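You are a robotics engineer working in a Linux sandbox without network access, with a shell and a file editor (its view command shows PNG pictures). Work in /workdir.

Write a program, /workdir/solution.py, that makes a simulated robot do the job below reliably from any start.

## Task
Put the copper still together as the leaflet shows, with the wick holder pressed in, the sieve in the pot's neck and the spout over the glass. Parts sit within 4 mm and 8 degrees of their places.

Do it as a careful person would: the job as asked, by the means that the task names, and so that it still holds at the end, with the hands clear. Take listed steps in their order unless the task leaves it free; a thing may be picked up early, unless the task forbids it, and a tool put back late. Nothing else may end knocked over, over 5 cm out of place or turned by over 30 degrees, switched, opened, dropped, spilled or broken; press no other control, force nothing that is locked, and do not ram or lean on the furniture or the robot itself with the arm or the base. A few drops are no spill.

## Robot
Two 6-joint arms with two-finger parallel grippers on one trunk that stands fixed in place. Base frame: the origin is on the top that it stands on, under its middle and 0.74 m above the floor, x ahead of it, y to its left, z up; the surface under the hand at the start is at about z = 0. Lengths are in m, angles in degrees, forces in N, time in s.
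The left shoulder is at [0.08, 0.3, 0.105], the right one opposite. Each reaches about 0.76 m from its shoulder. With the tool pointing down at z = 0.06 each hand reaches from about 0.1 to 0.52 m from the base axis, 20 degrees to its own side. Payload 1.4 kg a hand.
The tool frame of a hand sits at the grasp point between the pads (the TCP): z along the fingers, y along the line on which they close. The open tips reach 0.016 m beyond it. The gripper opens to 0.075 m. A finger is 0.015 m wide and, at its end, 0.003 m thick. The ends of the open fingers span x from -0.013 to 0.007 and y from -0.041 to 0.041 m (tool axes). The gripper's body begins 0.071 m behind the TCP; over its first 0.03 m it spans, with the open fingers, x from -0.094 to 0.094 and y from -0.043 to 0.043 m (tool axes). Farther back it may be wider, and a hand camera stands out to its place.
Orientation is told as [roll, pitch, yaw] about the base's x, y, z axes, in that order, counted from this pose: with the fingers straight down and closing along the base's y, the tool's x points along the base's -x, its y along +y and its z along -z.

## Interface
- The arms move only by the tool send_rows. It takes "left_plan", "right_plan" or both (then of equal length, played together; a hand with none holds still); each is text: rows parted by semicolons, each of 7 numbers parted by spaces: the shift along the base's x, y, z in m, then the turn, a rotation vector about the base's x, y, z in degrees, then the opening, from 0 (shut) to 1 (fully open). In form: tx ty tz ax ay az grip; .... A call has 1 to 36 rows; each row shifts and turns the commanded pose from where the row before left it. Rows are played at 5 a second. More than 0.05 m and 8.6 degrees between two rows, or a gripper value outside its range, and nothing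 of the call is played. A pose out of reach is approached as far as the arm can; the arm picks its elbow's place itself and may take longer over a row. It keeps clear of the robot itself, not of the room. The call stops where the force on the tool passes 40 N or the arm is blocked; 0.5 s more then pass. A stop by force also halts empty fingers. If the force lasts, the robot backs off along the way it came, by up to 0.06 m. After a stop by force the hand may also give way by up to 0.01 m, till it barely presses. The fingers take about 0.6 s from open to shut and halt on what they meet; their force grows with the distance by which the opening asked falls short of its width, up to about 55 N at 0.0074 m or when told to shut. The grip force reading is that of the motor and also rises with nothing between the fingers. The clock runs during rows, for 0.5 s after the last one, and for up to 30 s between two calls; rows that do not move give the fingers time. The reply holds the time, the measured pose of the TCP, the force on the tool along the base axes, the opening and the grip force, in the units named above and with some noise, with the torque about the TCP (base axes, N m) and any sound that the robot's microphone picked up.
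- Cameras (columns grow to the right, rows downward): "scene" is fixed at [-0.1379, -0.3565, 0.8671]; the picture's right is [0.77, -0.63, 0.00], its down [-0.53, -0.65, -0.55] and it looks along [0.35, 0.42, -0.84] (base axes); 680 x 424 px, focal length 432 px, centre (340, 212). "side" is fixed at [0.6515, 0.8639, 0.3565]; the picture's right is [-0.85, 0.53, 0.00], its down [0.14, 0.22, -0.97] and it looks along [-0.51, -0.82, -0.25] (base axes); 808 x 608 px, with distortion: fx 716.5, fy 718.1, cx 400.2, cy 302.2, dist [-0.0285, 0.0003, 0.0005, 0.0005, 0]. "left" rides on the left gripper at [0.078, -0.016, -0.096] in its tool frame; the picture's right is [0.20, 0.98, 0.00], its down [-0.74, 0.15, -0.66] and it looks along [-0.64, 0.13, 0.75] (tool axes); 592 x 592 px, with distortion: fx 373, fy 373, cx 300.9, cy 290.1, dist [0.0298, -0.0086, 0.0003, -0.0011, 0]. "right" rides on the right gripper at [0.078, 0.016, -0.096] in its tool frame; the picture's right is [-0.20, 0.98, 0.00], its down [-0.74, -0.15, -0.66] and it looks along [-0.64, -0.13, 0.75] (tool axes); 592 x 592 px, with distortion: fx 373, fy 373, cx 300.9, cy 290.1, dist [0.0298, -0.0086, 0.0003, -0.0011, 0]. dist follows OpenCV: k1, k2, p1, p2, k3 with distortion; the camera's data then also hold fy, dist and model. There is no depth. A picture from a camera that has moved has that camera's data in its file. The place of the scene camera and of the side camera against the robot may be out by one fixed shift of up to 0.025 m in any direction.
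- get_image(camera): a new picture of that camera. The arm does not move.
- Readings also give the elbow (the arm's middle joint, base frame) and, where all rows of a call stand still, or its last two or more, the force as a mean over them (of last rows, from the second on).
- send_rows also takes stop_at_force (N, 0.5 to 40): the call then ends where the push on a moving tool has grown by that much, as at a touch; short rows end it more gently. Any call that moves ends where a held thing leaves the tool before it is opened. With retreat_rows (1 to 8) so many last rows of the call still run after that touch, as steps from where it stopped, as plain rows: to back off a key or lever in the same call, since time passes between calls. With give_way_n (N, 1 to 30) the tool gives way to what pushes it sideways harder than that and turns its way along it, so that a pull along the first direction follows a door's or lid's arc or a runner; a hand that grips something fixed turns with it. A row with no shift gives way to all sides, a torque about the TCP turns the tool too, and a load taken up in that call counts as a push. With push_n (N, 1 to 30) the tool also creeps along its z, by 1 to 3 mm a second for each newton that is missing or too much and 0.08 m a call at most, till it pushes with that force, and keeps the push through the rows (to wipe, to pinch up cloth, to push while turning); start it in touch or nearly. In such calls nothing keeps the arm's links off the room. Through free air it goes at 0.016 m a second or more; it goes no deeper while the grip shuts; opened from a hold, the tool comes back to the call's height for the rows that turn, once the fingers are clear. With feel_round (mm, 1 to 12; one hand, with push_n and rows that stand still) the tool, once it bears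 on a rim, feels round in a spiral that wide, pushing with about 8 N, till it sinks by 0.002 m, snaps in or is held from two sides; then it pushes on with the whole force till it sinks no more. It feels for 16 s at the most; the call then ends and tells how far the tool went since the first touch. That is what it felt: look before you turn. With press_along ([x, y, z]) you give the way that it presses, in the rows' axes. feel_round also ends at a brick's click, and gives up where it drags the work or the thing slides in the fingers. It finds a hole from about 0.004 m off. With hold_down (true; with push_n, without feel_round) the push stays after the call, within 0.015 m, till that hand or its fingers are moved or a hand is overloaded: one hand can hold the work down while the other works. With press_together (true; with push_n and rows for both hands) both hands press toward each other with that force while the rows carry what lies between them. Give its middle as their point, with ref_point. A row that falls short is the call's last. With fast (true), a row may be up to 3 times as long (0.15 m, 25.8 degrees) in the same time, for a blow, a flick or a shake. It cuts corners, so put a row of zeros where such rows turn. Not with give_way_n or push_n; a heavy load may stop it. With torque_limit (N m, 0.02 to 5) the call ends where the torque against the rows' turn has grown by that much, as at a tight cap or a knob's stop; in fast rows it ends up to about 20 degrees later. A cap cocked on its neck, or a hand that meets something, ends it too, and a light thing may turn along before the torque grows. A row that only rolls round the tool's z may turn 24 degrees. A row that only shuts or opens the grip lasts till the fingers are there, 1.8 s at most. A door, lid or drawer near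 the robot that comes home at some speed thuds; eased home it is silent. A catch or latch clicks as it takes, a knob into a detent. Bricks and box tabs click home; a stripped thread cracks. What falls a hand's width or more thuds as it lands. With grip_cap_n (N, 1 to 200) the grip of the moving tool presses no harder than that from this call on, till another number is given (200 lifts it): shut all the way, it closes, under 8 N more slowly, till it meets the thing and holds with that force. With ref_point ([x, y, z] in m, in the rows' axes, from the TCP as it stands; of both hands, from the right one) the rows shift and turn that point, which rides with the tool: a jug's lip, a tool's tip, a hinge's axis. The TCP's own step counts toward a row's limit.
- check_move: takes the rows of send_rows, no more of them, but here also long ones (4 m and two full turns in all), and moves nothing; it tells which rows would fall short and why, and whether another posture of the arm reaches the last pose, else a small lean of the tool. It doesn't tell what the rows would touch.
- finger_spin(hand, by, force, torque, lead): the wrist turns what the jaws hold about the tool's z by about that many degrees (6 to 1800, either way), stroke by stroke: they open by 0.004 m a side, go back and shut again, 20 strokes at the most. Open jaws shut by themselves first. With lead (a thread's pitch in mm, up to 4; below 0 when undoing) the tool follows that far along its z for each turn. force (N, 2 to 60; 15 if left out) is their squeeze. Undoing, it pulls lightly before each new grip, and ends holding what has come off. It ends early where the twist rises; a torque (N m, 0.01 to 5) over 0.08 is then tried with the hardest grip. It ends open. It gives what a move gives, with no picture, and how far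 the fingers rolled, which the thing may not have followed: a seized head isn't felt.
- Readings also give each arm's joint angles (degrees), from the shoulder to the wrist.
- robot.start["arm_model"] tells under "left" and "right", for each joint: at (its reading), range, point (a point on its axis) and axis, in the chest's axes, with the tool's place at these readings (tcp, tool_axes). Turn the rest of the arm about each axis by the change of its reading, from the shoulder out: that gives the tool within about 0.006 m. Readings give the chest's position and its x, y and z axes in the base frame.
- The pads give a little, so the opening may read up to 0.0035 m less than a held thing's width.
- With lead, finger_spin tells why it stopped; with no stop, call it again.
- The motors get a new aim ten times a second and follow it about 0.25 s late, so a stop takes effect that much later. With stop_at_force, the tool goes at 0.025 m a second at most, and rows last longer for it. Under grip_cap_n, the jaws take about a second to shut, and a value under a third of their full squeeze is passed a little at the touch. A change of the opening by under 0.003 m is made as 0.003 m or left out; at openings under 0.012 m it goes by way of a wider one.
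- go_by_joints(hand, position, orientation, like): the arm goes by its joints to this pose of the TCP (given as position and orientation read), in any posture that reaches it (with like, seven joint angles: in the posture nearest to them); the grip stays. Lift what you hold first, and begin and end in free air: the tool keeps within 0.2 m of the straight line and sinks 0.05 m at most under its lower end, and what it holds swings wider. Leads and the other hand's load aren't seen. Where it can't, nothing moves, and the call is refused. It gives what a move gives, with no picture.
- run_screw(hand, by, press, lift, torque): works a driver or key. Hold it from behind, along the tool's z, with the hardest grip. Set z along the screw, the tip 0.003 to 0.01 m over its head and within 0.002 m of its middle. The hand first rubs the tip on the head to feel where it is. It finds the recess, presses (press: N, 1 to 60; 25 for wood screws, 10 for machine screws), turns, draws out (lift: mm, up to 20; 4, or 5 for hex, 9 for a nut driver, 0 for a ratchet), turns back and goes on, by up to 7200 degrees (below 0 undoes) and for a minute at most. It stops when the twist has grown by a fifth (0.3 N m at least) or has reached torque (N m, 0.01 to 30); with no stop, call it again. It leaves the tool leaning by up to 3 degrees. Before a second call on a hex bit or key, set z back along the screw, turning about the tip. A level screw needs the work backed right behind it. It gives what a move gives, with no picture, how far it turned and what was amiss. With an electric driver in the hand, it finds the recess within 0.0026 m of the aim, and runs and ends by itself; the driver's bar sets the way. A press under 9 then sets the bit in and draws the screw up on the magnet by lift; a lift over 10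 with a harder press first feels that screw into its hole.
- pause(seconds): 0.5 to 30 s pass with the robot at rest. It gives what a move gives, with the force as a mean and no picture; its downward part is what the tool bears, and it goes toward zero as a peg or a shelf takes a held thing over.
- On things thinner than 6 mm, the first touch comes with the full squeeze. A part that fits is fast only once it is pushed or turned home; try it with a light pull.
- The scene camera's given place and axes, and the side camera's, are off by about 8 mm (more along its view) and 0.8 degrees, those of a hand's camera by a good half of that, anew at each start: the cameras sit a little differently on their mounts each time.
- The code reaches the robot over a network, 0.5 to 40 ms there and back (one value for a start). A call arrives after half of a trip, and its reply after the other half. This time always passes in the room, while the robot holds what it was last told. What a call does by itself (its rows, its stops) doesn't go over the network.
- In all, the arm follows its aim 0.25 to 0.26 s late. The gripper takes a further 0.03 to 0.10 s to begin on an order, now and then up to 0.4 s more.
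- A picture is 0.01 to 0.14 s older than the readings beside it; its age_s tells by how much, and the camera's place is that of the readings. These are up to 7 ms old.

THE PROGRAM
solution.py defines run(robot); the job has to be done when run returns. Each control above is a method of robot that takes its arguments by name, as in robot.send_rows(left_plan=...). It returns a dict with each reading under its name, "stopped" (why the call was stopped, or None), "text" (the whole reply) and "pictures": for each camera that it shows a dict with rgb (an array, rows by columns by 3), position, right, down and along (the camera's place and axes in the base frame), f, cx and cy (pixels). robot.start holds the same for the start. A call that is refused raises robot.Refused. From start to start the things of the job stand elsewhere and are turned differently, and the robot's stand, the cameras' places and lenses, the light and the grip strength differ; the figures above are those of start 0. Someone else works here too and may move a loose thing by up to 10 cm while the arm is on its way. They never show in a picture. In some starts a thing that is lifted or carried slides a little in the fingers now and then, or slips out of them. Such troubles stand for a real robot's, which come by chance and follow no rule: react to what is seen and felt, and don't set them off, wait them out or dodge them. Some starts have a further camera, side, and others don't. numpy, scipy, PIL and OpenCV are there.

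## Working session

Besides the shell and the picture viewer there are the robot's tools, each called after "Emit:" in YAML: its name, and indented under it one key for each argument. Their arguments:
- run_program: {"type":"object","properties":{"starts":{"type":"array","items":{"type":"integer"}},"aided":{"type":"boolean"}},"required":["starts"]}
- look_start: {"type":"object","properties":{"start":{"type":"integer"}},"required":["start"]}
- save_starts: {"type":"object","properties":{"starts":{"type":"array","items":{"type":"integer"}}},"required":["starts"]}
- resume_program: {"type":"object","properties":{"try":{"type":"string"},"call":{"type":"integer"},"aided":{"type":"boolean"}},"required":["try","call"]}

Start 0 reads:
t: 0.0
left_position: [0.3971, 0.2946, 0.1153]
left_orientation: [-0.7, 0.6, 0.1]
left_contact_force: [0.0, -0.2, 0.6]
left_ft_torque: [0.02, -0.01, -0.02]
left_finger_gap: 0.075
left_grasp_force: 0.1
left_joint angles: [0.5, 25.0, 0.0, 76.2, 79.3, 89.3, 0.7]
left_elbow: [0.192, 0.299, 0.3439]
right_position: [0.3983, -0.2949, 0.1209]
right_orientation: [0.7, 1.3, -0.1]
right_contact_force: [0.1, 0.4, -0.2]
right_ft_torque: [0.06, -0.04, 0.0]
right_finger_gap: 0.075
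right_grasp_force: 0.0
right_joint angles: [0.4, 26.1, 0.0, 73.6, 81.6, 89.3, 0.6]
right_elbow: [0.1959, -0.299, 0.3421]
chest position: [0.0, -0.0001, 0.1051]
chest axes: [[1.0, 0.0, 0.0], [0.0, 1.0, 0.0], [0.0, 0.0, 1.0]]
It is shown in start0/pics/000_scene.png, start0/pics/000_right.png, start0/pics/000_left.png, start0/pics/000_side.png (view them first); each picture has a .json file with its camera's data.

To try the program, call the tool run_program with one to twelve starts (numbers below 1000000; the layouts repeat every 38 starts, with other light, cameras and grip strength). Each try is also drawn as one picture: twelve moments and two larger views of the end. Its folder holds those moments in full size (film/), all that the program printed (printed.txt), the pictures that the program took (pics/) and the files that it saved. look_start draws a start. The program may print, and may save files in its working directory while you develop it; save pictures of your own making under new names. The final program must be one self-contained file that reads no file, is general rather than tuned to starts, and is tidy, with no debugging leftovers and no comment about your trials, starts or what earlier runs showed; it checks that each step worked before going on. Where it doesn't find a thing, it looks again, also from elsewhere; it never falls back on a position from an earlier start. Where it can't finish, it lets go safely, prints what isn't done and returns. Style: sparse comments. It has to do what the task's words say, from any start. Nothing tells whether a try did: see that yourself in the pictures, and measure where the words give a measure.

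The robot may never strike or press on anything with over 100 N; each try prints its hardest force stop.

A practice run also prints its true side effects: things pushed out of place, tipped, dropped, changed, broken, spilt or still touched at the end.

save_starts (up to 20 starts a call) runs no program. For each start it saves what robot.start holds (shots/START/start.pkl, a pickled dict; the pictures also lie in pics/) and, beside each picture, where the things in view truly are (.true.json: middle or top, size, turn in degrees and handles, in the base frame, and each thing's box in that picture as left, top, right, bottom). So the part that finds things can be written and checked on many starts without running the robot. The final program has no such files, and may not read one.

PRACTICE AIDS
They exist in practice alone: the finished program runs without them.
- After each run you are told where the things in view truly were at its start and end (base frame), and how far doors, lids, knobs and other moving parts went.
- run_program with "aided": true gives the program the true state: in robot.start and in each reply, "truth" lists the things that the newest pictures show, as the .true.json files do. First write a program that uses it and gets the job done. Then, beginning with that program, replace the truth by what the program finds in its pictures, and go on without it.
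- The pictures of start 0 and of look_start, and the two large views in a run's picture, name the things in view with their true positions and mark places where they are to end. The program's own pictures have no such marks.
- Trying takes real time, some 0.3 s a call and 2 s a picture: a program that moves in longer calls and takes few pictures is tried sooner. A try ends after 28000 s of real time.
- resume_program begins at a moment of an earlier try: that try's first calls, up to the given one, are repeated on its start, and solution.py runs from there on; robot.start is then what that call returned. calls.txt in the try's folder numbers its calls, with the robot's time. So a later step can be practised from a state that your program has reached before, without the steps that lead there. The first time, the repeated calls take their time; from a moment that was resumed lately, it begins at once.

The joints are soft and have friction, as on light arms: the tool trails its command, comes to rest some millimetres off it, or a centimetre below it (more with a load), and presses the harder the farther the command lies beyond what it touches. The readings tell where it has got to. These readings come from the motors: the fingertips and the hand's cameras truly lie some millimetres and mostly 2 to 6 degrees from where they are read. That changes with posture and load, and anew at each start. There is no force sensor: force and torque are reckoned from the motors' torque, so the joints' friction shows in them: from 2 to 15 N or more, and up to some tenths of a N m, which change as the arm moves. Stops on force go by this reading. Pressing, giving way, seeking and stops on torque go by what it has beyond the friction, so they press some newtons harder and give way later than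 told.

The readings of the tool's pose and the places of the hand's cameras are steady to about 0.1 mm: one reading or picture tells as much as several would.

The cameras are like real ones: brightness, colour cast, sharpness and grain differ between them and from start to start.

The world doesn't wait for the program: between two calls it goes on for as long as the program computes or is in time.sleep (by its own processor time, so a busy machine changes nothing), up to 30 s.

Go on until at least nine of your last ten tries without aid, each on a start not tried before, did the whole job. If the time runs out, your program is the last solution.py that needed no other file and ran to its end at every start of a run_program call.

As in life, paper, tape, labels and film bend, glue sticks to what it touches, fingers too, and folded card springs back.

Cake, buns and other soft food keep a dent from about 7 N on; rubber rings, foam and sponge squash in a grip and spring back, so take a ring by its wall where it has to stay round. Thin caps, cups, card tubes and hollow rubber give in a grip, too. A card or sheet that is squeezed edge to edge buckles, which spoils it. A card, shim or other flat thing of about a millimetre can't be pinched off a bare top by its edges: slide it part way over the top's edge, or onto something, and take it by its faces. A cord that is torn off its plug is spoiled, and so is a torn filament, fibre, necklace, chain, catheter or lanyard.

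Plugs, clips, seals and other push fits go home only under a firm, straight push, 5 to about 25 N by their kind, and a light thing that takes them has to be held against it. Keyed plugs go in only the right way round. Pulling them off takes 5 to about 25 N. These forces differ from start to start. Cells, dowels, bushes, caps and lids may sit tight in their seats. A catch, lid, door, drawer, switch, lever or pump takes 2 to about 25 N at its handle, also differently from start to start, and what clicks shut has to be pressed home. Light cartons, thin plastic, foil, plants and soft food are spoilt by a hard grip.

```bash
cd /workdir; ls -laR . | head -50; cat start0/pics/*.json | head -150; nproc; free -g; python3 -V
```

```text
.:
total 16
drwxr-xr-x  4 agent agent 4096 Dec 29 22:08 .
drwxr-xr-x 22 root  root  4096 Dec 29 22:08 ..
drwxr-xr-x  2 agent agent 4096 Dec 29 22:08 pics
drwxr-xr-x  3 agent agent 4096 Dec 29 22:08 start0

./pics:
total 8
drwxr-xr-x 2 agent agent 4096 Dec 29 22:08 .
drwxr-xr-x 4 agent agent 4096 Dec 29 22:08 ..

./start0:
total 12
drwxr-xr-x 3 agent agent 4096 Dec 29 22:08 .
drwxr-xr-x 4 agent agent 4096 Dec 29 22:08 ..
drwxr-xr-x 2 agent agent 4096 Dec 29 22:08 pics

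./start0/pics:
total 1996
drwxr-xr-x 2 agent agent   4096 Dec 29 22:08 .
drwxr-xr-x 3 agent agent   4096 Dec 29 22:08 ..
-rw-r--r-- 1 agent agent    277 Jan  1  1970 000_left.json
-rw-r--r-- 1 agent agent 390478 Jan  1  1970 000_left.png
-rw-r--r-- 1 agent agent    278 Jan  1  1970 000_right.json
-rw-r--r-- 1 agent agent 378408 Jan  1  1970 000_right.png
-rw-r--r-- 1 agent agent    198 Jan  1  1970 000_scene.json
-rw-r--r-- 1 agent agent 486327 Jan  1  1970 000_scene.png
-rw-r--r-- 1 agent agent    272 Jan  1  1970 000_side.json
-rw-r--r-- 1 agent agent 754132 Jan  1  1970 000_side.png
{"position": [0.3199, 0.2785, 0.2129], "right": [-0.2057, 0.9785, -0.0092], "down": [0.7445, 0.1627, 0.6475], "along": [0.6351, 0.1264, -0.762], "f": 373.0, "cx": 300.9, "cy": 290.1, "fy": 373.0, "dist": [0.0298, -0.0086, 0.0003, -0.0011, 0], "model": "radial", "age_s": 0.028}{"position": [0.3224, -0.2802, 0.2188], "right": [0.2051, 0.9787, 0.0078], "down": [0.7531, -0.163, 0.6375], "along": [0.6251, -0.1249, -0.7704], "f": 373.0, "cx": 300.9, "cy": 290.1, "fy": 373.0, "dist": [0.0298, -0.0086, 0.0003, -0.0011, 0], "model": "radial", "age_s": 0.027}{"position": [-0.1379, -0.3565, 0.8671], "right": [0.7741, -0.6331, 0.0], "down": [-0.5292, -0.647, -0.549], "along": [0.3476, 0.4249, -0.8358], "f": 432.3, "cx": 340.0, "cy": 212.0, "age_s": 0.102}{"position": [0.6515, 0.8639, 0.3565], "right": [-0.847, 0.5316, 0.0], "down": [0.135, 0.2151, -0.9672], "along": [-0.5142, -0.8192, -0.254], "f": 716.5, "cx": 400.2, "cy": 302.2, "fy": 718.1, "dist": [-0.0285, 0.0003, 0.0005, 0.0005, 0], "model": "radial", "age_s": 0.11}2
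               total        used        free      shared  buff/cache   available
Mem:               3           0           3           0           0           3
Swap:              0           0           0
Python 3.13.15
```

View /workdir/start0/pics/000_scene.png

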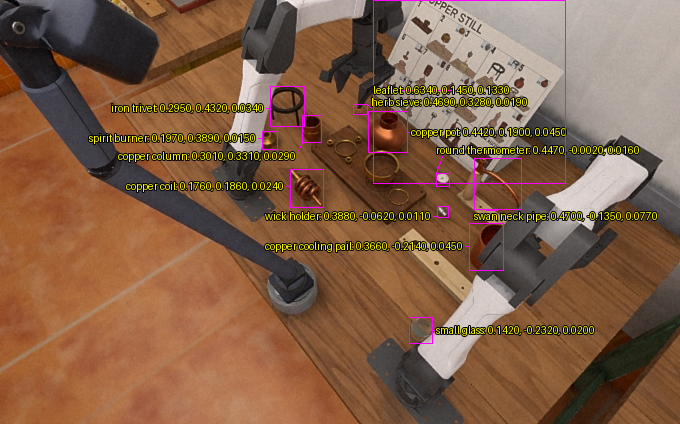

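View /workdir/start0/pics/000_right.png

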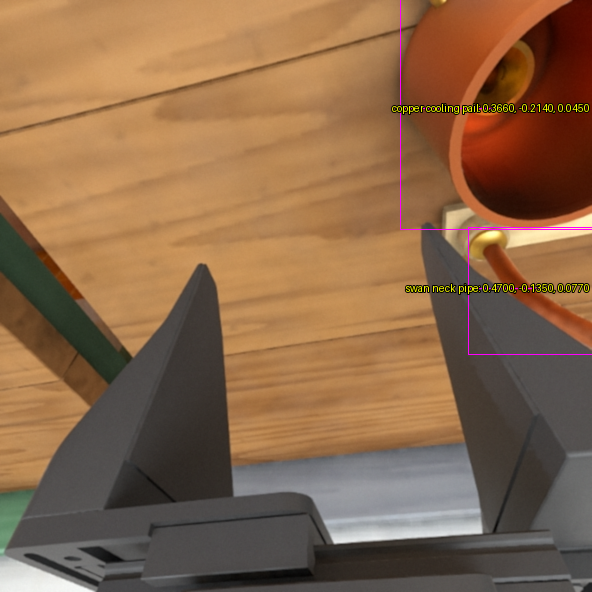

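View /workdir/start0/pics/000_left.png

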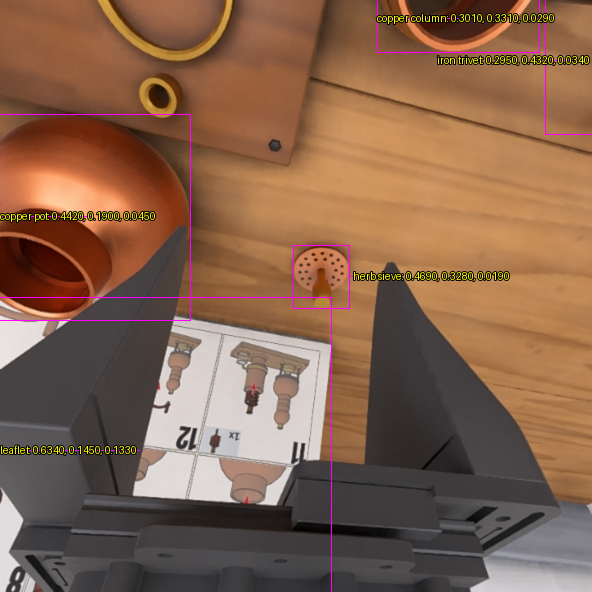

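View /workdir/start0/pics/000_side.png

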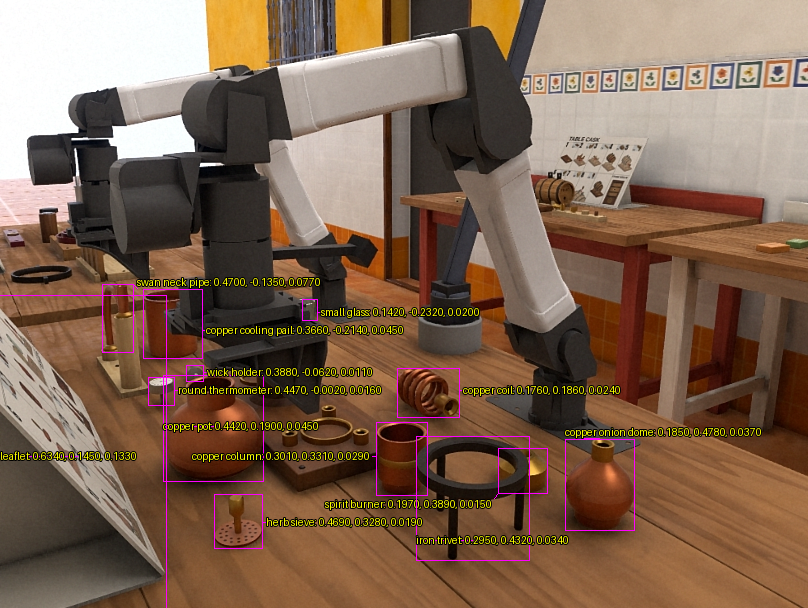

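Emit:
save_starts:
  starts: [0,1,2,3,4,5,6,7,8,9,10,11,12,13,14,15,16,17,18,19]

```text
shots/0: start.pkl, pics/000_scene.true.json, pics/000_right.true.json, pics/000_left.true.json, pics/000_side.true.json
shots/1: start.pkl, pics/000_scene.true.json, pics/000_right.true.json, pics/000_left.true.json, pics/000_side.true.json
shots/2: start.pkl, pics/000_scene.true.json, pics/000_right.true.json, pics/000_left.true.json, pics/000_side.true.json
shots/3: start.pkl, pics/000_scene.true.json, pics/000_right.true.json, pics/000_left.true.json, pics/000_side.true.json
shots/4: start.pkl, pics/000_scene.true.json, pics/000_right.true.json, pics/000_left.true.json, pics/000_side.true.json
shots/5: start.pkl, pics/000_scene.true.json, pics/000_right.true.json, pics/000_left.true.json, pics/000_side.true.json
shots/6: start.pkl, pics/000_scene.true.json, pics/000_right.true.json, pics/000_left.true.json, pics/000_side.true.json
shots/7: start.pkl, pics/000_scene.true.json, pics/000_right.true.json, pics/000_left.true.json, pics/000_side.true.json
shots/8: start.pkl, pics/000_scene.true.json, pics/000_right.true.json, pics/000_left.true.json, pics/000_side.true.json
shots/9: start.pkl, pics/000_scene.true.json, pics/000_right.true.json, pics/000_left.true.json, pics/000_side.true.json
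shots/10: start.pkl, pics/000_scene.true.json, pics/000_right.true.json, pics/000_left.true.json, pics/000_side.true.json
shots/11: start.pkl, pics/000_scene.true.json, pics/000_right.true.json, pics/000_left.true.json, pics/000_side.true.json
shots/12: start.pkl, pics/000_scene.true.json, pics/000_right.true.json, pics/000_left.true.json, pics/000_side.true.json
shots/13: start.pkl, pics/000_scene.true.json, pics/000_right.true.json, pics/000_left.true.json, pics/000_side.true.json
shots/14: start.pkl, pics/000_scene.true.json, pics/000_right.true.json, pics/000_left.true.json, pics/000_side.true.json
shots/15: start.pkl, pics/000_scene.true.json, pics/000_right.true.json, pics/000_left.true.json, pics/000_side.true.json
shots/16: start.pkl, pics/000_scene.true.json, pics/000_right.true.json, pics/000_left.true.json, pics/000_side.true.json
shots/17: start.pkl, pics/000_scene.true.json, pics/000_right.true.json, pics/000_left.true.json, pics/000_side.true.json
shots/18: start.pkl, pics/000_scene.true.json, pics/000_right.true.json, pics/000_left.true.json, pics/000_side.true.json
shots/19: start.pkl, pics/000_scene.true.json, pics/000_right.true.json, pics/000_left.true.json, pics/000_side.true.json
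```

Emit:
look_start:
  start: 1

```text
t: 0.0
left_position: [0.398, 0.2945, 0.1261]
left_orientation: [-0.7, 0.4, 0.1]
left_contact_force: [0.2, 0.1, 0.6]
left_ft_torque: [-0.01, 0.01, -0.02]
left_finger_gap: 0.075
left_grasp_force: 0.0
left_joint angles: [0.5, 25.2, 0.0, 73.6, 81.6, 89.3, 0.6]
left_elbow: [0.1921, 0.299, 0.3439]
right_position: [0.399, -0.2952, 0.1211]
right_orientation: [0.5, 0.2, -0.2]
right_contact_force: [0.6, 0.2, -0.4]
right_ft_torque: [-0.02, -0.02, 0.01]
right_finger_gap: 0.075
right_grasp_force: 0.0
right_joint angles: [0.5, 25.2, 0.0, 74.6, 80.4, 89.5, 0.6]
right_elbow: [0.1921, -0.2991, 0.3439]
chest position: [0.0001, 0.0, 0.1049]
chest axes: [[1.0, 0.0, 0.0], [0.0, 1.0, 0.0], [0.0, 0.0, 1.0]]
pictures: runs/002_start1/pics/000_scene.png, runs/002_start1/pics/000_right.png, runs/002_start1/pics/000_left.png, runs/002_start1/pics/000_side.png
```

Emit:
save_starts:
  starts: [20,21,22,23,24,25,26,27,28,29,30,31,32,33,34,35,36,37]

```text
shots/20: start.pkl, pics/000_scene.true.json, pics/000_right.true.json, pics/000_left.true.json, pics/000_side.true.json
shots/21: start.pkl, pics/000_scene.true.json, pics/000_right.true.json, pics/000_left.true.json, pics/000_side.true.json
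shots/22: start.pkl, pics/000_scene.true.json, pics/000_right.true.json, pics/000_left.true.json, pics/000_side.true.json
shots/23: start.pkl, pics/000_scene.true.json, pics/000_right.true.json, pics/000_left.true.json, pics/000_side.true.json
shots/24: start.pkl, pics/000_scene.true.json, pics/000_right.true.json, pics/000_left.true.json, pics/000_side.true.json
shots/25: start.pkl, pics/000_scene.true.json, pics/000_right.true.json, pics/000_left.true.json, pics/000_side.true.json
shots/26: start.pkl, pics/000_scene.true.json, pics/000_right.true.json, pics/000_left.true.json, pics/000_side.true.json
shots/27: start.pkl, pics/000_scene.true.json, pics/000_right.true.json, pics/000_left.true.json, pics/000_side.true.json
shots/28: start.pkl, pics/000_scene.true.json, pics/000_right.true.json, pics/000_left.true.json, pics/000_side.true.json
shots/29: start.pkl, pics/000_scene.true.json, pics/000_right.true.json, pics/000_left.true.json, pics/000_side.true.json
shots/30: start.pkl, pics/000_scene.true.json, pics/000_right.true.json, pics/000_left.true.json, pics/000_side.true.json
shots/31: start.pkl, pics/000_scene.true.json, pics/000_right.true.json, pics/000_left.true.json, pics/000_side.true.json
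shots/32: start.pkl, pics/000_scene.true.json, pics/000_right.true.json, pics/000_left.true.json, pics/000_side.true.json
shots/33: start.pkl, pics/000_scene.true.json, pics/000_right.true.json, pics/000_left.true.json, pics/000_side.true.json
shots/34: start.pkl, pics/000_scene.true.json, pics/000_right.true.json, pics/000_left.true.json, pics/000_side.true.json
shots/35: start.pkl, pics/000_scene.true.json, pics/000_right.true.json, pics/000_left.true.json, pics/000_side.true.json
shots/36: start.pkl, pics/000_scene.true.json, pics/000_right.true.json, pics/000_left.true.json, pics/000_side.true.json
shots/37: start.pkl, pics/000_scene.true.json, pics/000_right.true.json, pics/000_left.true.json, pics/000_side.true.json
```

```bash
cd /workdir; ls -R shots/0 runs; cat shots/0/pics/000_scene.true.json; echo; cat shots/0/pics/000_side.true.json; python3 -c "
import pickle
d=pickle.load(open('shots/0/start.pkl','rb'))
for k,v in d.items():
    if k=='pictures':
        for c,p in v.items(): print(c,{a:(b if a!='rgb' else b.shape) for a,b in p.items()})
    else: print(k,repr(v))
"; pip list 2>/dev/null; which gcc g++ cc clang
```

```text
runs:
002_start1

runs/002_start1:
pics

runs/002_start1/pics:
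000_left.json
000_left.png
000_right.json
000_right.png
000_scene.json
000_scene.png
000_side.json
000_side.png

shots/0:
pics
start.pkl

shots/0/pics:
000_left.json
000_left.png
000_left.true.json
000_right.json
000_right.png
000_right.true.json
000_scene.json
000_scene.png
000_scene.true.json
000_side.json
000_side.png
000_side.true.json
{"time_s": 0.0, "things": [{"name": "spirit burner", "centre": [0.197, 0.389, 0.015], "size": [0.048, 0.048, 0.03], "yaw": 69.0, "tilt": 0, "foot_top_z": [0.0, 0.03], "box": [262, 131, 277, 149]}, {"name": "iron trivet", "centre": [0.295, 0.432, 0.034], "size": [0.095, 0.096, 0.068], "yaw": -178.0, "tilt": 0, "foot_top_z": [0.0, 0.068], "box": [270, 86, 304, 126]}, {"name": "copper pot", "centre": [0.442, 0.19, 0.045], "size": [0.097, 0.097, 0.09], "yaw": -54.0, "tilt": 0, "foot_top_z": [0.0, 0.09], "box": [368, 111, 407, 152]}, {"name": "herb sieve", "centre": [0.469, 0.328, 0.019], "size": [0.04, 0.04, 0.037], "yaw": -72.0, "tilt": 0, "foot_top_z": [0.0, 0.037], "box": [353, 104, 367, 114]}, {"name": "copper column", "centre": [0.301, 0.331, 0.029], "size": [0.047, 0.047, 0.057], "yaw": -139.0, "tilt": 0, "foot_top_z": [0.0, 0.057], "box": [302, 115, 321, 142]}, {"name": "copper onion dome", "centre": [0.185, 0.478, 0.037], "size": [0.06, 0.06, 0.074], "yaw": -72.0, "tilt": 0, "foot_top_z": [0.0, 0.074]}, {"name": "small glass", "centre": [0.142, -0.232, 0.02], "size": [0.04, 0.04, 0.04], "yaw": -20.0, "tilt": 0, "foot_top_z": [0.0, 0.04], "box": [409, 317, 432, 343]}, {"name": "copper cooling pail", "centre": [0.366, -0.214, 0.045], "size": [0.1, 0.074, 0.09], "yaw": -148.0, "tilt": 0, "foot_top_z": [0.0, 0.09], "box": [469, 223, 503, 270]}, {"name": "copper coil", "centre": [0.176, 0.186, 0.024], "size": [0.056, 0.056, 0.122], "yaw":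 177.0, "tilt": 90, "foot_top_z": [-0.012, 0.061], "box": [290, 169, 323, 207]}, {"name": "swan neck pipe", "centre": [0.47, -0.135, 0.077], "size": [0.151, 0.021, 0.133], "yaw": -90.0, "tilt": 0, "foot_top_z": [0.01, 0.143], "box": [474, 158, 521, 209]}, {"name": "round thermometer", "centre": [0.447, -0.002, 0.016], "size": [0.03, 0.03, 0.031], "yaw": -55.0, "tilt": 0, "foot_top_z": [0.0, 0.031], "box": [436, 173, 449, 186]}, {"name": "wick holder", "centre": [0.388, -0.062, 0.011], "size": [0.022, 0.022, 0.028], "yaw": -98.0, "tilt": 90, "foot_top_z": [0.0, 0.022], "box": [437, 206, 448, 217]}, {"name": "leaflet", "centre": [0.634, 0.145, 0.133], "size": [0.42, 0.193, 0.265], "yaw": -91.0, "tilt": 0, "foot_top_z": [0.0, 0.265], "box": [373, 0, 565, 183]}]}
{"time_s": 0.0, "things": [{"name": "spirit burner", "centre": [0.197, 0.389, 0.015], "size": [0.048, 0.048, 0.03], "yaw": 69.0, "tilt": 0, "foot_top_z": [0.0, 0.03], "box": [498, 448, 547, 493]}, {"name": "iron trivet", "centre": [0.295, 0.432, 0.034], "size": [0.095, 0.096, 0.068], "yaw": -178.0, "tilt": 0, "foot_top_z": [0.0, 0.068], "box": [416, 436, 529, 560]}, {"name": "copper pot", "centre": [0.442, 0.19, 0.045], "size": [0.097, 0.097, 0.09], "yaw": -54.0, "tilt": 0, "foot_top_z": [0.0, 0.09], "box": [163, 375, 263, 481]}, {"name": "herb sieve", "centre": [0.469, 0.328, 0.019], "size": [0.04, 0.04, 0.037], "yaw": -72.0, "tilt": 0, "foot_top_z": [0.0, 0.037], "box": [214, 494, 262, 548]}, {"name": "copper column", "centre": [0.301, 0.331, 0.029], "size": [0.047, 0.047, 0.057], "yaw": -139.0, "tilt": 0, "foot_top_z": [0.0, 0.057], "box": [376, 422, 427, 495]}, {"name": "copper onion dome", "centre": [0.185, 0.478, 0.037], "size": [0.06, 0.06, 0.074], "yaw": -72.0, "tilt": 0, "foot_top_z": [0.0, 0.074], "box": [565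, 439, 634, 530]}, {"name": "small glass", "centre": [0.142, -0.232, 0.02], "size": [0.04, 0.04, 0.04], "yaw": -20.0, "tilt": 0, "foot_top_z": [0.0, 0.04], "box": [302, 299, 317, 320]}, {"name": "copper cooling pail", "centre": [0.366, -0.214, 0.045], "size": [0.1, 0.074, 0.09], "yaw": -148.0, "tilt": 0, "foot_top_z": [0.0, 0.09], "box": [143, 289, 202, 358]}, {"name": "copper coil", "centre": [0.176, 0.186, 0.024], "size": [0.056, 0.056, 0.122], "yaw": 177.0, "tilt": 90, "foot_top_z": [-0.012, 0.061], "box": [397, 368, 459, 417]}, {"name": "swan neck pipe", "centre": [0.47, -0.135, 0.077], "size": [0.151, 0.021, 0.133], "yaw": -90.0, "tilt": 0, "foot_top_z": [0.01, 0.143], "box": [102, 284, 133, 352]}, {"name": "round thermometer", "centre": [0.447, -0.002, 0.016], "size": [0.03, 0.03, 0.031], "yaw": -55.0, "tilt": 0, "foot_top_z": [0.0, 0.031], "box": [148, 377, 174, 405]}, {"name": "wick holder", "centre": [0.388, -0.062, 0.011], "size": [0.022, 0.022, 0.028], "yaw": -98.0, "tilt": 90, "foot_top_z": [0.0, 0.022], "box": [186, 365, 203, 381]}, {"name": "leaflet", "centre": [0.634, 0.145, 0.133], "size": [0.42, 0.193, 0.265], "yaw": -91.0, "tilt": 0, "foot_top_z": [0.0, 0.265], "box": [-12, 295, 166, 615]}]}stopped None
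text 't: 0.0\nleft_position: [0.3971, 0.2946, 0.1153]\nleft_orientation: [-0.7, 0.6, 0.1]\nleft_contact_force: [0.0, -0.2, 0.6]\nleft_ft_torque: [0.02, -0.01, -0.02]\nleft_finger_gap: 0.075\nleft_grasp_force: 0.1\nleft_joint angles: [0.5, 25.0, 0.0, 76.2, 79.3, 89.3, 0.7]\nleft_elbow: [0.192, 0.299, 0.3439]\nright_position: [0.3983, -0.2949, 0.1209]\nright_orientation: [0.7, 1.3, -0.1]\nright_contact_force: [0.1, 0.4, -0.2]\nright_ft_torque: [0.06, -0.04, 0.0]\nright_finger_gap: 0.075\nright_grasp_force: 0.0\nright_joint angles: [0.4, 26.1, 0.0, 73.6, 81.6, 89.3, 0.6]\nright_elbow: [0.1959, -0.299, 0.3421]\nchest position: [0.0, -0.0001, 0.1051]\nchest axes: [[1.0, 0.0, 0.0], [0.0, 1.0, 0.0], [0.0, 0.0, 1.0]]'
t 0.0
left_position [0.3971, 0.2946, 0.1153]
left_orientation [-0.7, 0.6, 0.1]
left_contact_force [0.0, -0.2, 0.6]
left_ft_torque [0.02, -0.01, -0.02]
left_finger_gap 0.075
left_grasp_force 0.1
left_joint angles [0.5, 25.0, 0.0, 76.2, 79.3, 89.3, 0.7]
left_elbow [0.192, 0.299, 0.3439]
right_position [0.3983, -0.2949, 0.1209]
right_orientation [0.7, 1.3, -0.1]
right_contact_force [0.1, 0.4, -0.2]
right_ft_torque [0.06, -0.04, 0.0]
right_finger_gap 0.075
right_grasp_force 0.0
right_joint angles [0.4, 26.1, 0.0, 73.6, 81.6, 89.3, 0.6]
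right_elbow [0.1959, -0.299, 0.3421]
chest position [0.0, -0.0001, 0.1051]
chest axes [[1.0, 0.0, 0.0], [0.0, 1.0, 0.0], [0.0, 0.0, 1.0]]
scene {'position': array([-0.1379, -0.3565,  0.8671]), 'right': array([ 0.7741, -0.6331,  0.    ]), 'down': array([-0.5292, -0.647 , -0.549 ]), 'along': array([ 0.3476,  0.4249, -0.8358]), 'f': 432.3, 'cx': 340.0, 'cy': 212.0, 'age_s': 0.102, 'rgb': (424, 680, 3)}
right {'position': array([ 0.3224, -0.2802,  0.2188]), 'right': array([0.2051, 0.9787, 0.0078]), 'down': array([ 0.7531, -0.163 ,  0.6375]), 'along': array([ 0.6251, -0.1249, -0.7704]), 'f': 373.0, 'cx': 300.9, 'cy': 290.1, 'fy': 373.0, 'dist': array([ 0.0298, -0.0086,  0.0003, -0.0011,  0.    ]), 'model': 'radial', 'age_s': 0.027, 'rgb': (592, 592, 3)}
left {'position': array([0.3199, 0.2785, 0.2129]), 'right': array([-0.2057,  0.9785, -0.0092]), 'down': array([0.7445, 0.1627, 0.6475]), 'along': array([ 0.6351,  0.1264, -0.762 ]), 'f': 373.0, 'cx': 300.9, 'cy': 290.1, 'fy': 373.0, 'dist': array([ 0.0298, -0.0086,  0.0003, -0.0011,  0.    ]), 'model': 'radial', 'age_s': 0.028, 'rgb': (592, 592, 3)}
side {'position': array([0.6515, 0.8639, 0.3565]), 'right': array([-0.847 ,  0.5316,  0.    ]), 'down': array([ 0.135 ,  0.2151, -0.9672]), 'along': array([-0.5142, -0.8192, -0.254 ]), 'f': 716.5, 'cx': 400.2, 'cy': 302.2, 'fy': 718.1, 'dist': array([-0.0285,  0.0003,  0.0005,  0.0005,  0.    ]), 'model': 'radial', 'age_s': 0.11, 'rgb': (608, 808, 3)}
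arm_model {'left': {'at': [0.53, 25.04, 0.0, 76.23, 79.32, 89.32, 0.67], 'range': [[-148.0, 173.0], [-88.0, 118.0], [0.0, 0.0], [2.0, 175.0], [-88.0, 88.0], [2.0, 178.0], [-118.0, 118.0]], 'point': [[0.06, 0.3, -0.0409], [0.08, 0.2998, 0.0], [0.08, 0.2998, 0.0], [0.1917, 0.2988, 0.2392], [0.4437, 0.2964, 0.2502], [0.4825, 0.2961, 0.1758], [0.4426, 0.2961, 0.1409]], 'axis': [[0.0, 0.0, -1.0], [0.0092, 1.0, 0.0], [0.0, 0.0, 0.0], [0.0092, 1.0, 0.0], [0.0092, 1.0, 0.0], [0.9999, -0.0092, -0.0102], [0.0103, 0.0117, 0.9999]], 'slides': [False, False, False, False, False, False, False], 'tcp': [0.3973, 0.2944, 0.0104], 'tool_axes': [[-0.9999, -0.0024, 0.0103], [-0.0025, 0.9999, -0.0117], [-0.0103, -0.0117, -0.9999]]}, 'right': {'at': [0.43, 26.13, 0.0, 73.58, 81.61, 89.29, 0.57], 'range': [[-148.0, 173.0], [-88.0, 118.0], [0.0, 0.0], [2.0, 175.0], [-88.0, 88.0], [2.0, 178.0], [-118.0, 118.0]], 'point': [[0.06, -0.3, -0.0409], [0.08, -0.2998, 0.0], [0.08, -0.2998, 0.0], [0.1963, -0.2989, 0.2371], [0.4479, -0.297, 0.2549], [0.4856, -0.2968, 0.18], [0.4453, -0.2967, 0.1456]], 'axis': [[0.0, 0.0, 1.0], [-0.0076, 1.0, 0.0], [0.0, 0.0, 0.0], [-0.0076, 1.0, 0.0], [-0.0076, 1.0, 0.0], [-0.9997, -0.0076, 0.0231], [-0.0232, 0.0122, -0.9997]], 'slides': [False, False, False, False, False, False, False], 'tcp': [0.3983, -0.2949, 0.0157], 'tool_axes': [[-0.9997, 0.0025, 0.0233], [0.0027, 0.9999, 0.0122], [-0.0232, 0.0122, -0.9997]]}}which: no gcc in (/usr/local/sbin:/usr/local/bin:/usr/sbin:/usr/bin:/sbin:/bin)
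which: no g++ in (/usr/local/sbin:/usr/local/bin:/usr/sbin:/usr/bin:/sbin:/bin)
which: no cc in (/usr/local/sbin:/usr/local/bin:/usr/sbin:/usr/bin:/sbin:/bin)
which: no clang in (/usr/local/sbin:/usr/local/bin:/usr/sbin:/usr/bin:/sbin:/bin)
```

View /workdir/runs/002_start1/pics/000_scene.png

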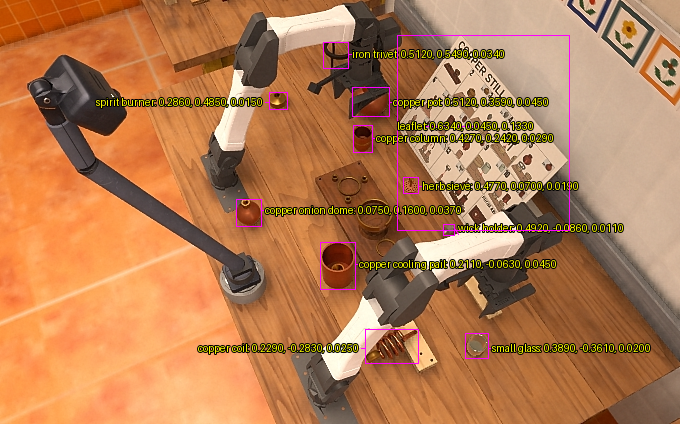

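View /workdir/runs/002_start1/pics/000_side.png

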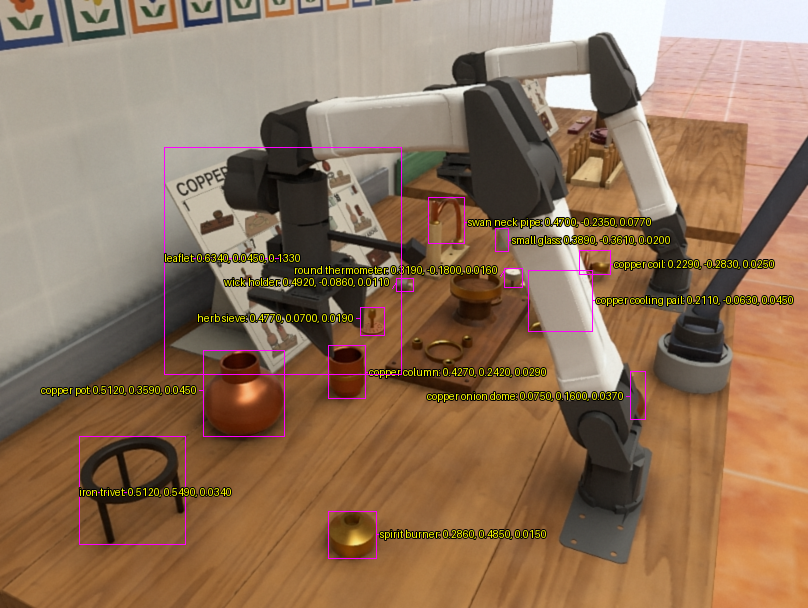

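```bash
cd /workdir; mkdir -p tmp; python3 -c "
import cv2,numpy as np,pickle
for k in range(4):
    ims=[]
    for s in range(k*9,k*9+9):
        d=pickle.load(open(f'shots/{s}/start.pkl','rb'))
        im=d['pictures']['scene']['rgb'][:,:,::-1].copy()
        im=cv2.resize(im,(660,412))
        cv2.putText(im,str(s),(10,30),0,1,(0,255,0),2)
        ims.append(im)
    cv2.imwrite(f'tmp/scenes{k}.jpg',np.vstack([np.hstack(ims[i*3:i*3+3]) for i in range(3)]))
for s in range(38):
    d=pickle.load(open(f'shots/{s}/start.pkl','rb'))
    p=d['pictures']
    print(s,list(p),p['scene']['rgb'].shape,p['scene']['position'],p['scene']['f'],p['left']['rgb'].shape,p['left']['f'],p['right']['f'], p.get('side',{}).get('position'),d['left_position'])
"
```

```text
0 ['scene', 'right', 'left', 'side'] (424, 680, 3) [-0.1379 -0.3565  0.8671] 432.3 (592, 592, 3) 373.0 373.0 [0.6515 0.8639 0.3565] [0.3971, 0.2946, 0.1153]
1 ['scene', 'right', 'left', 'side'] (424, 680, 3) [-0.0476 -0.6162  1.2223] 582.5 (592, 592, 3) 373.0 373.0 [0.0172 0.9584 0.5378] [0.398, 0.2945, 0.1261]
2 ['scene', 'right', 'left', 'side'] (424, 680, 3) [-0.3796 -0.4215  0.8271] 582.5 (592, 592, 3) 373.0 373.0 [-0.7063 -1.2442  0.7882] [0.3971, 0.295, 0.1179]
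3 ['scene', 'right', 'left', 'side'] (424, 680, 3) [ 0.531  -0.8176  1.2248] 570.4 (592, 592, 3) 373.0 373.0 [ 0.0316 -0.9485  0.4219] [0.3987, 0.294, 0.1151]
4 ['scene', 'right', 'left', 'side'] (424, 680, 3) [-0.0065  0.5786  0.9476] 454.2 (592, 592, 3) 373.0 373.0 [-0.6711 -0.807   0.5902] [0.3966, 0.2947, 0.1212]
5 ['scene', 'right', 'left', 'side'] (424, 680, 3) [ 0.6462 -0.5067  0.9595] 396.7 (592, 592, 3) 373.0 373.0 [ 0.0265 -0.9257  0.4519] [0.3972, 0.2951, 0.1108]
6 ['scene', 'right', 'left', 'side'] (424, 680, 3) [-0.2129  0.6464  0.7046] 541.4 (592, 592, 3) 373.0 373.0 [-0.3593 -0.7235  0.4618] [0.3962, 0.295, 0.1156]
7 ['scene', 'right', 'left', 'side'] (424, 680, 3) [-0.2752 -0.4615  0.6305] 564.9 (592, 592, 3) 373.0 373.0 [-0.3012  1.2473  0.4253] [0.3971, 0.2943, 0.1147]
8 ['scene', 'right', 'left', 'side'] (424, 680, 3) [-0.3751  1.0181  1.462 ] 582.5 (592, 592, 3) 373.0 373.0 [ 0.4855 -1.6862  0.7077] [0.3979, 0.2945, 0.118]
9 ['scene', 'right', 'left', 'side'] (424, 680, 3) [ 0.4325 -1.1849  0.8325] 582.5 (592, 592, 3) 373.0 373.0 [-0.1286 -0.8464  0.5713] [0.3969, 0.2955, 0.1116]
10 ['scene', 'right', 'left', 'side'] (424, 680, 3) [-0.2026 -0.7296  1.5122] 582.5 (592, 592, 3) 373.0 373.0 [-0.254   1.7495  0.5104] [0.3989, 0.2944, 0.1286]
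11 ['scene', 'right', 'left', 'side'] (424, 680, 3) [0.0769 0.3874 0.9508] 373.7 (592, 592, 3) 373.0 373.0 [-0.1406 -1.0052  0.3361] [0.3948, 0.2949, 0.1155]
12 ['scene', 'right', 'left', 'side'] (424, 680, 3) [-0.2431  0.7996  0.9921] 582.5 (592, 592, 3) 373.0 373.0 [ 0.4874 -1.2629  0.5153] [0.3993, 0.2942, 0.1055]
13 ['scene', 'right', 'left', 'side'] (424, 680, 3) [-0.5781  1.1184  1.4181] 582.5 (592, 592, 3) 373.0 373.0 [0.0037 1.1689 0.407 ] [0.3972, 0.295, 0.1154]
14 ['scene', 'right', 'left', 'side'] (424, 680, 3) [-0.0233  0.4313  0.9704] 468.8 (592, 592, 3) 373.0 373.0 [-0.6297  0.7892  0.7035] [0.3957, 0.2953, 0.1178]
15 ['scene', 'right', 'left', 'side'] (424, 680, 3) [-0.2263  1.1775  1.2995] 582.5 (592, 592, 3) 373.0 373.0 [-0.5517 -0.9786  0.6617] [0.3981, 0.2949, 0.1162]
16 ['scene', 'right', 'left', 'side'] (424, 680, 3) [ 0.5536 -0.5386  0.9358] 403.4 (592, 592, 3) 373.0 373.0 [-0.1111  1.1295  0.3862] [0.398, 0.2944, 0.1162]
17 ['scene', 'right', 'left', 'side'] (424, 680, 3) [-0.1933  0.4174  0.8605] 440.2 (592, 592, 3) 373.0 373.0 [ 0.4728 -0.9325  0.5437] [0.3916, 0.2947, 0.1188]
18 ['scene', 'right', 'left', 'side'] (424, 680, 3) [-5.000e-04 -3.978e-01  9.402e-01] 454.4 (592, 592, 3) 373.0 373.0 [-0.7893 -1.047   0.8364] [0.3988, 0.2946, 0.125]
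19 ['scene', 'right', 'left', 'side'] (424, 680, 3) [-0.2845  0.9196  0.998 ] 582.5 (592, 592, 3) 373.0 373.0 [0.2548 1.069  0.3816] [0.3971, 0.2948, 0.1156]
20 ['scene', 'right', 'left', 'side'] (424, 680, 3) [-0.1805 -0.5115  1.2169] 582.5 (592, 592, 3) 373.0 373.0 [-0.2718 -0.6064  0.4763] [0.3976, 0.295, 0.1148]
21 ['scene', 'right', 'left', 'side'] (424, 680, 3) [-0.3135 -0.5092  0.8167] 582.5 (592, 592, 3) 373.0 373.0 [-0.9446  1.3065  0.8654] [0.3974, 0.2948, 0.1095]
22 ['scene', 'right', 'left', 'side'] (424, 680, 3) [-0.2165 -0.3154  0.9002] 582.5 (592, 592, 3) 373.0 373.0 [-0.7299 -0.6688  0.4945] [0.3988, 0.2943, 0.1143]
23 ['scene', 'right', 'left', 'side'] (424, 680, 3) [ 0.0918 -0.4543  0.9378] 464.8 (592, 592, 3) 373.0 373.0 [-0.1471  1.133   0.5719] [0.3999, 0.295, 0.1142]
24 ['scene', 'right', 'left', 'side'] (424, 680, 3) [-0.3192 -1.2378  1.2763] 582.5 (592, 592, 3) 373.0 373.0 [-0.5486  0.7339  0.5755] [0.3985, 0.2945, 0.1212]
25 ['scene', 'right', 'left', 'side'] (424, 680, 3) [ 0.598  -0.6795  0.8983] 436.6 (592, 592, 3) 373.0 373.0 [-0.2763  0.7597  0.4193] [0.3953, 0.2944, 0.1249]
26 ['scene', 'right', 'left', 'side'] (424, 680, 3) [-0.4219 -0.908   1.331 ] 582.5 (592, 592, 3) 373.0 373.0 [0.003  1.1666 0.4929] [0.3998, 0.2953, 0.1178]
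27 ['scene', 'right', 'left', 'side'] (424, 680, 3) [-0.1403 -0.5181  0.8141] 582.5 (592, 592, 3) 373.0 373.0 [-0.5838 -0.8706  0.4892] [0.3988, 0.294, 0.1197]
28 ['scene', 'right', 'left', 'side'] (424, 680, 3) [0.5132 0.4203 0.9577] 386.8 (592, 592, 3) 373.0 373.0 [-0.3292 -0.7188  0.5446] [0.3961, 0.2949, 0.1138]
29 ['scene', 'right', 'left', 'side'] (424, 680, 3) [-0.2581  0.5339  0.6533] 561.3 (592, 592, 3) 373.0 373.0 [ 0.1795 -1.3125  0.4961] [0.3946, 0.2954, 0.1219]
30 ['scene', 'right', 'left', 'side'] (424, 680, 3) [-0.1747 -0.3868  0.8701] 457.4 (592, 592, 3) 373.0 373.0 [-0.9599  1.2944  0.4521] [0.3976, 0.2951, 0.1157]
31 ['scene', 'right', 'left', 'side'] (424, 680, 3) [-0.0729  0.7018  1.2538] 534.4 (592, 592, 3) 373.0 373.0 [-0.2215 -1.1889  0.5193] [0.3979, 0.2944, 0.1155]
32 ['scene', 'right', 'left', 'side'] (424, 680, 3) [ 0.5669 -0.6046  0.9524] 434.7 (592, 592, 3) 373.0 373.0 [0.035  0.4628 0.8846] [0.3982, 0.2944, 0.116]
33 ['scene', 'right', 'left', 'side'] (424, 680, 3) [ 0.6203 -0.6076  0.848 ] 437.1 (592, 592, 3) 373.0 373.0 [-0.0137 -0.9097  0.477 ] [0.398, 0.2948, 0.1209]
34 ['scene', 'right', 'left', 'side'] (424, 680, 3) [-0.1564  0.4918  0.7899] 447.6 (592, 592, 3) 373.0 373.0 [-0.6071  0.7989  0.4515] [0.3993, 0.2946, 0.114]
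35 ['scene', 'right', 'left', 'side'] (424, 680, 3) [-0.5588  0.5921  0.8539] 582.5 (592, 592, 3) 373.0 373.0 [ 0.3973 -1.0054  0.5554] [0.3934, 0.2949, 0.1166]
36 ['scene', 'right', 'left', 'side'] (424, 680, 3) [-0.4403 -0.4715  0.6655] 582.5 (592, 592, 3) 373.0 373.0 [-0.519   0.9936  0.696 ] [0.3995, 0.2951, 0.1147]
37 ['scene', 'right', 'left', 'side'] (424, 680, 3) [-0.0037  0.5868  1.182 ] 582.5 (592, 592, 3) 373.0 373.0 [ 0.0583 -0.8887  0.4194] [0.3992, 0.294, 0.1152]
```

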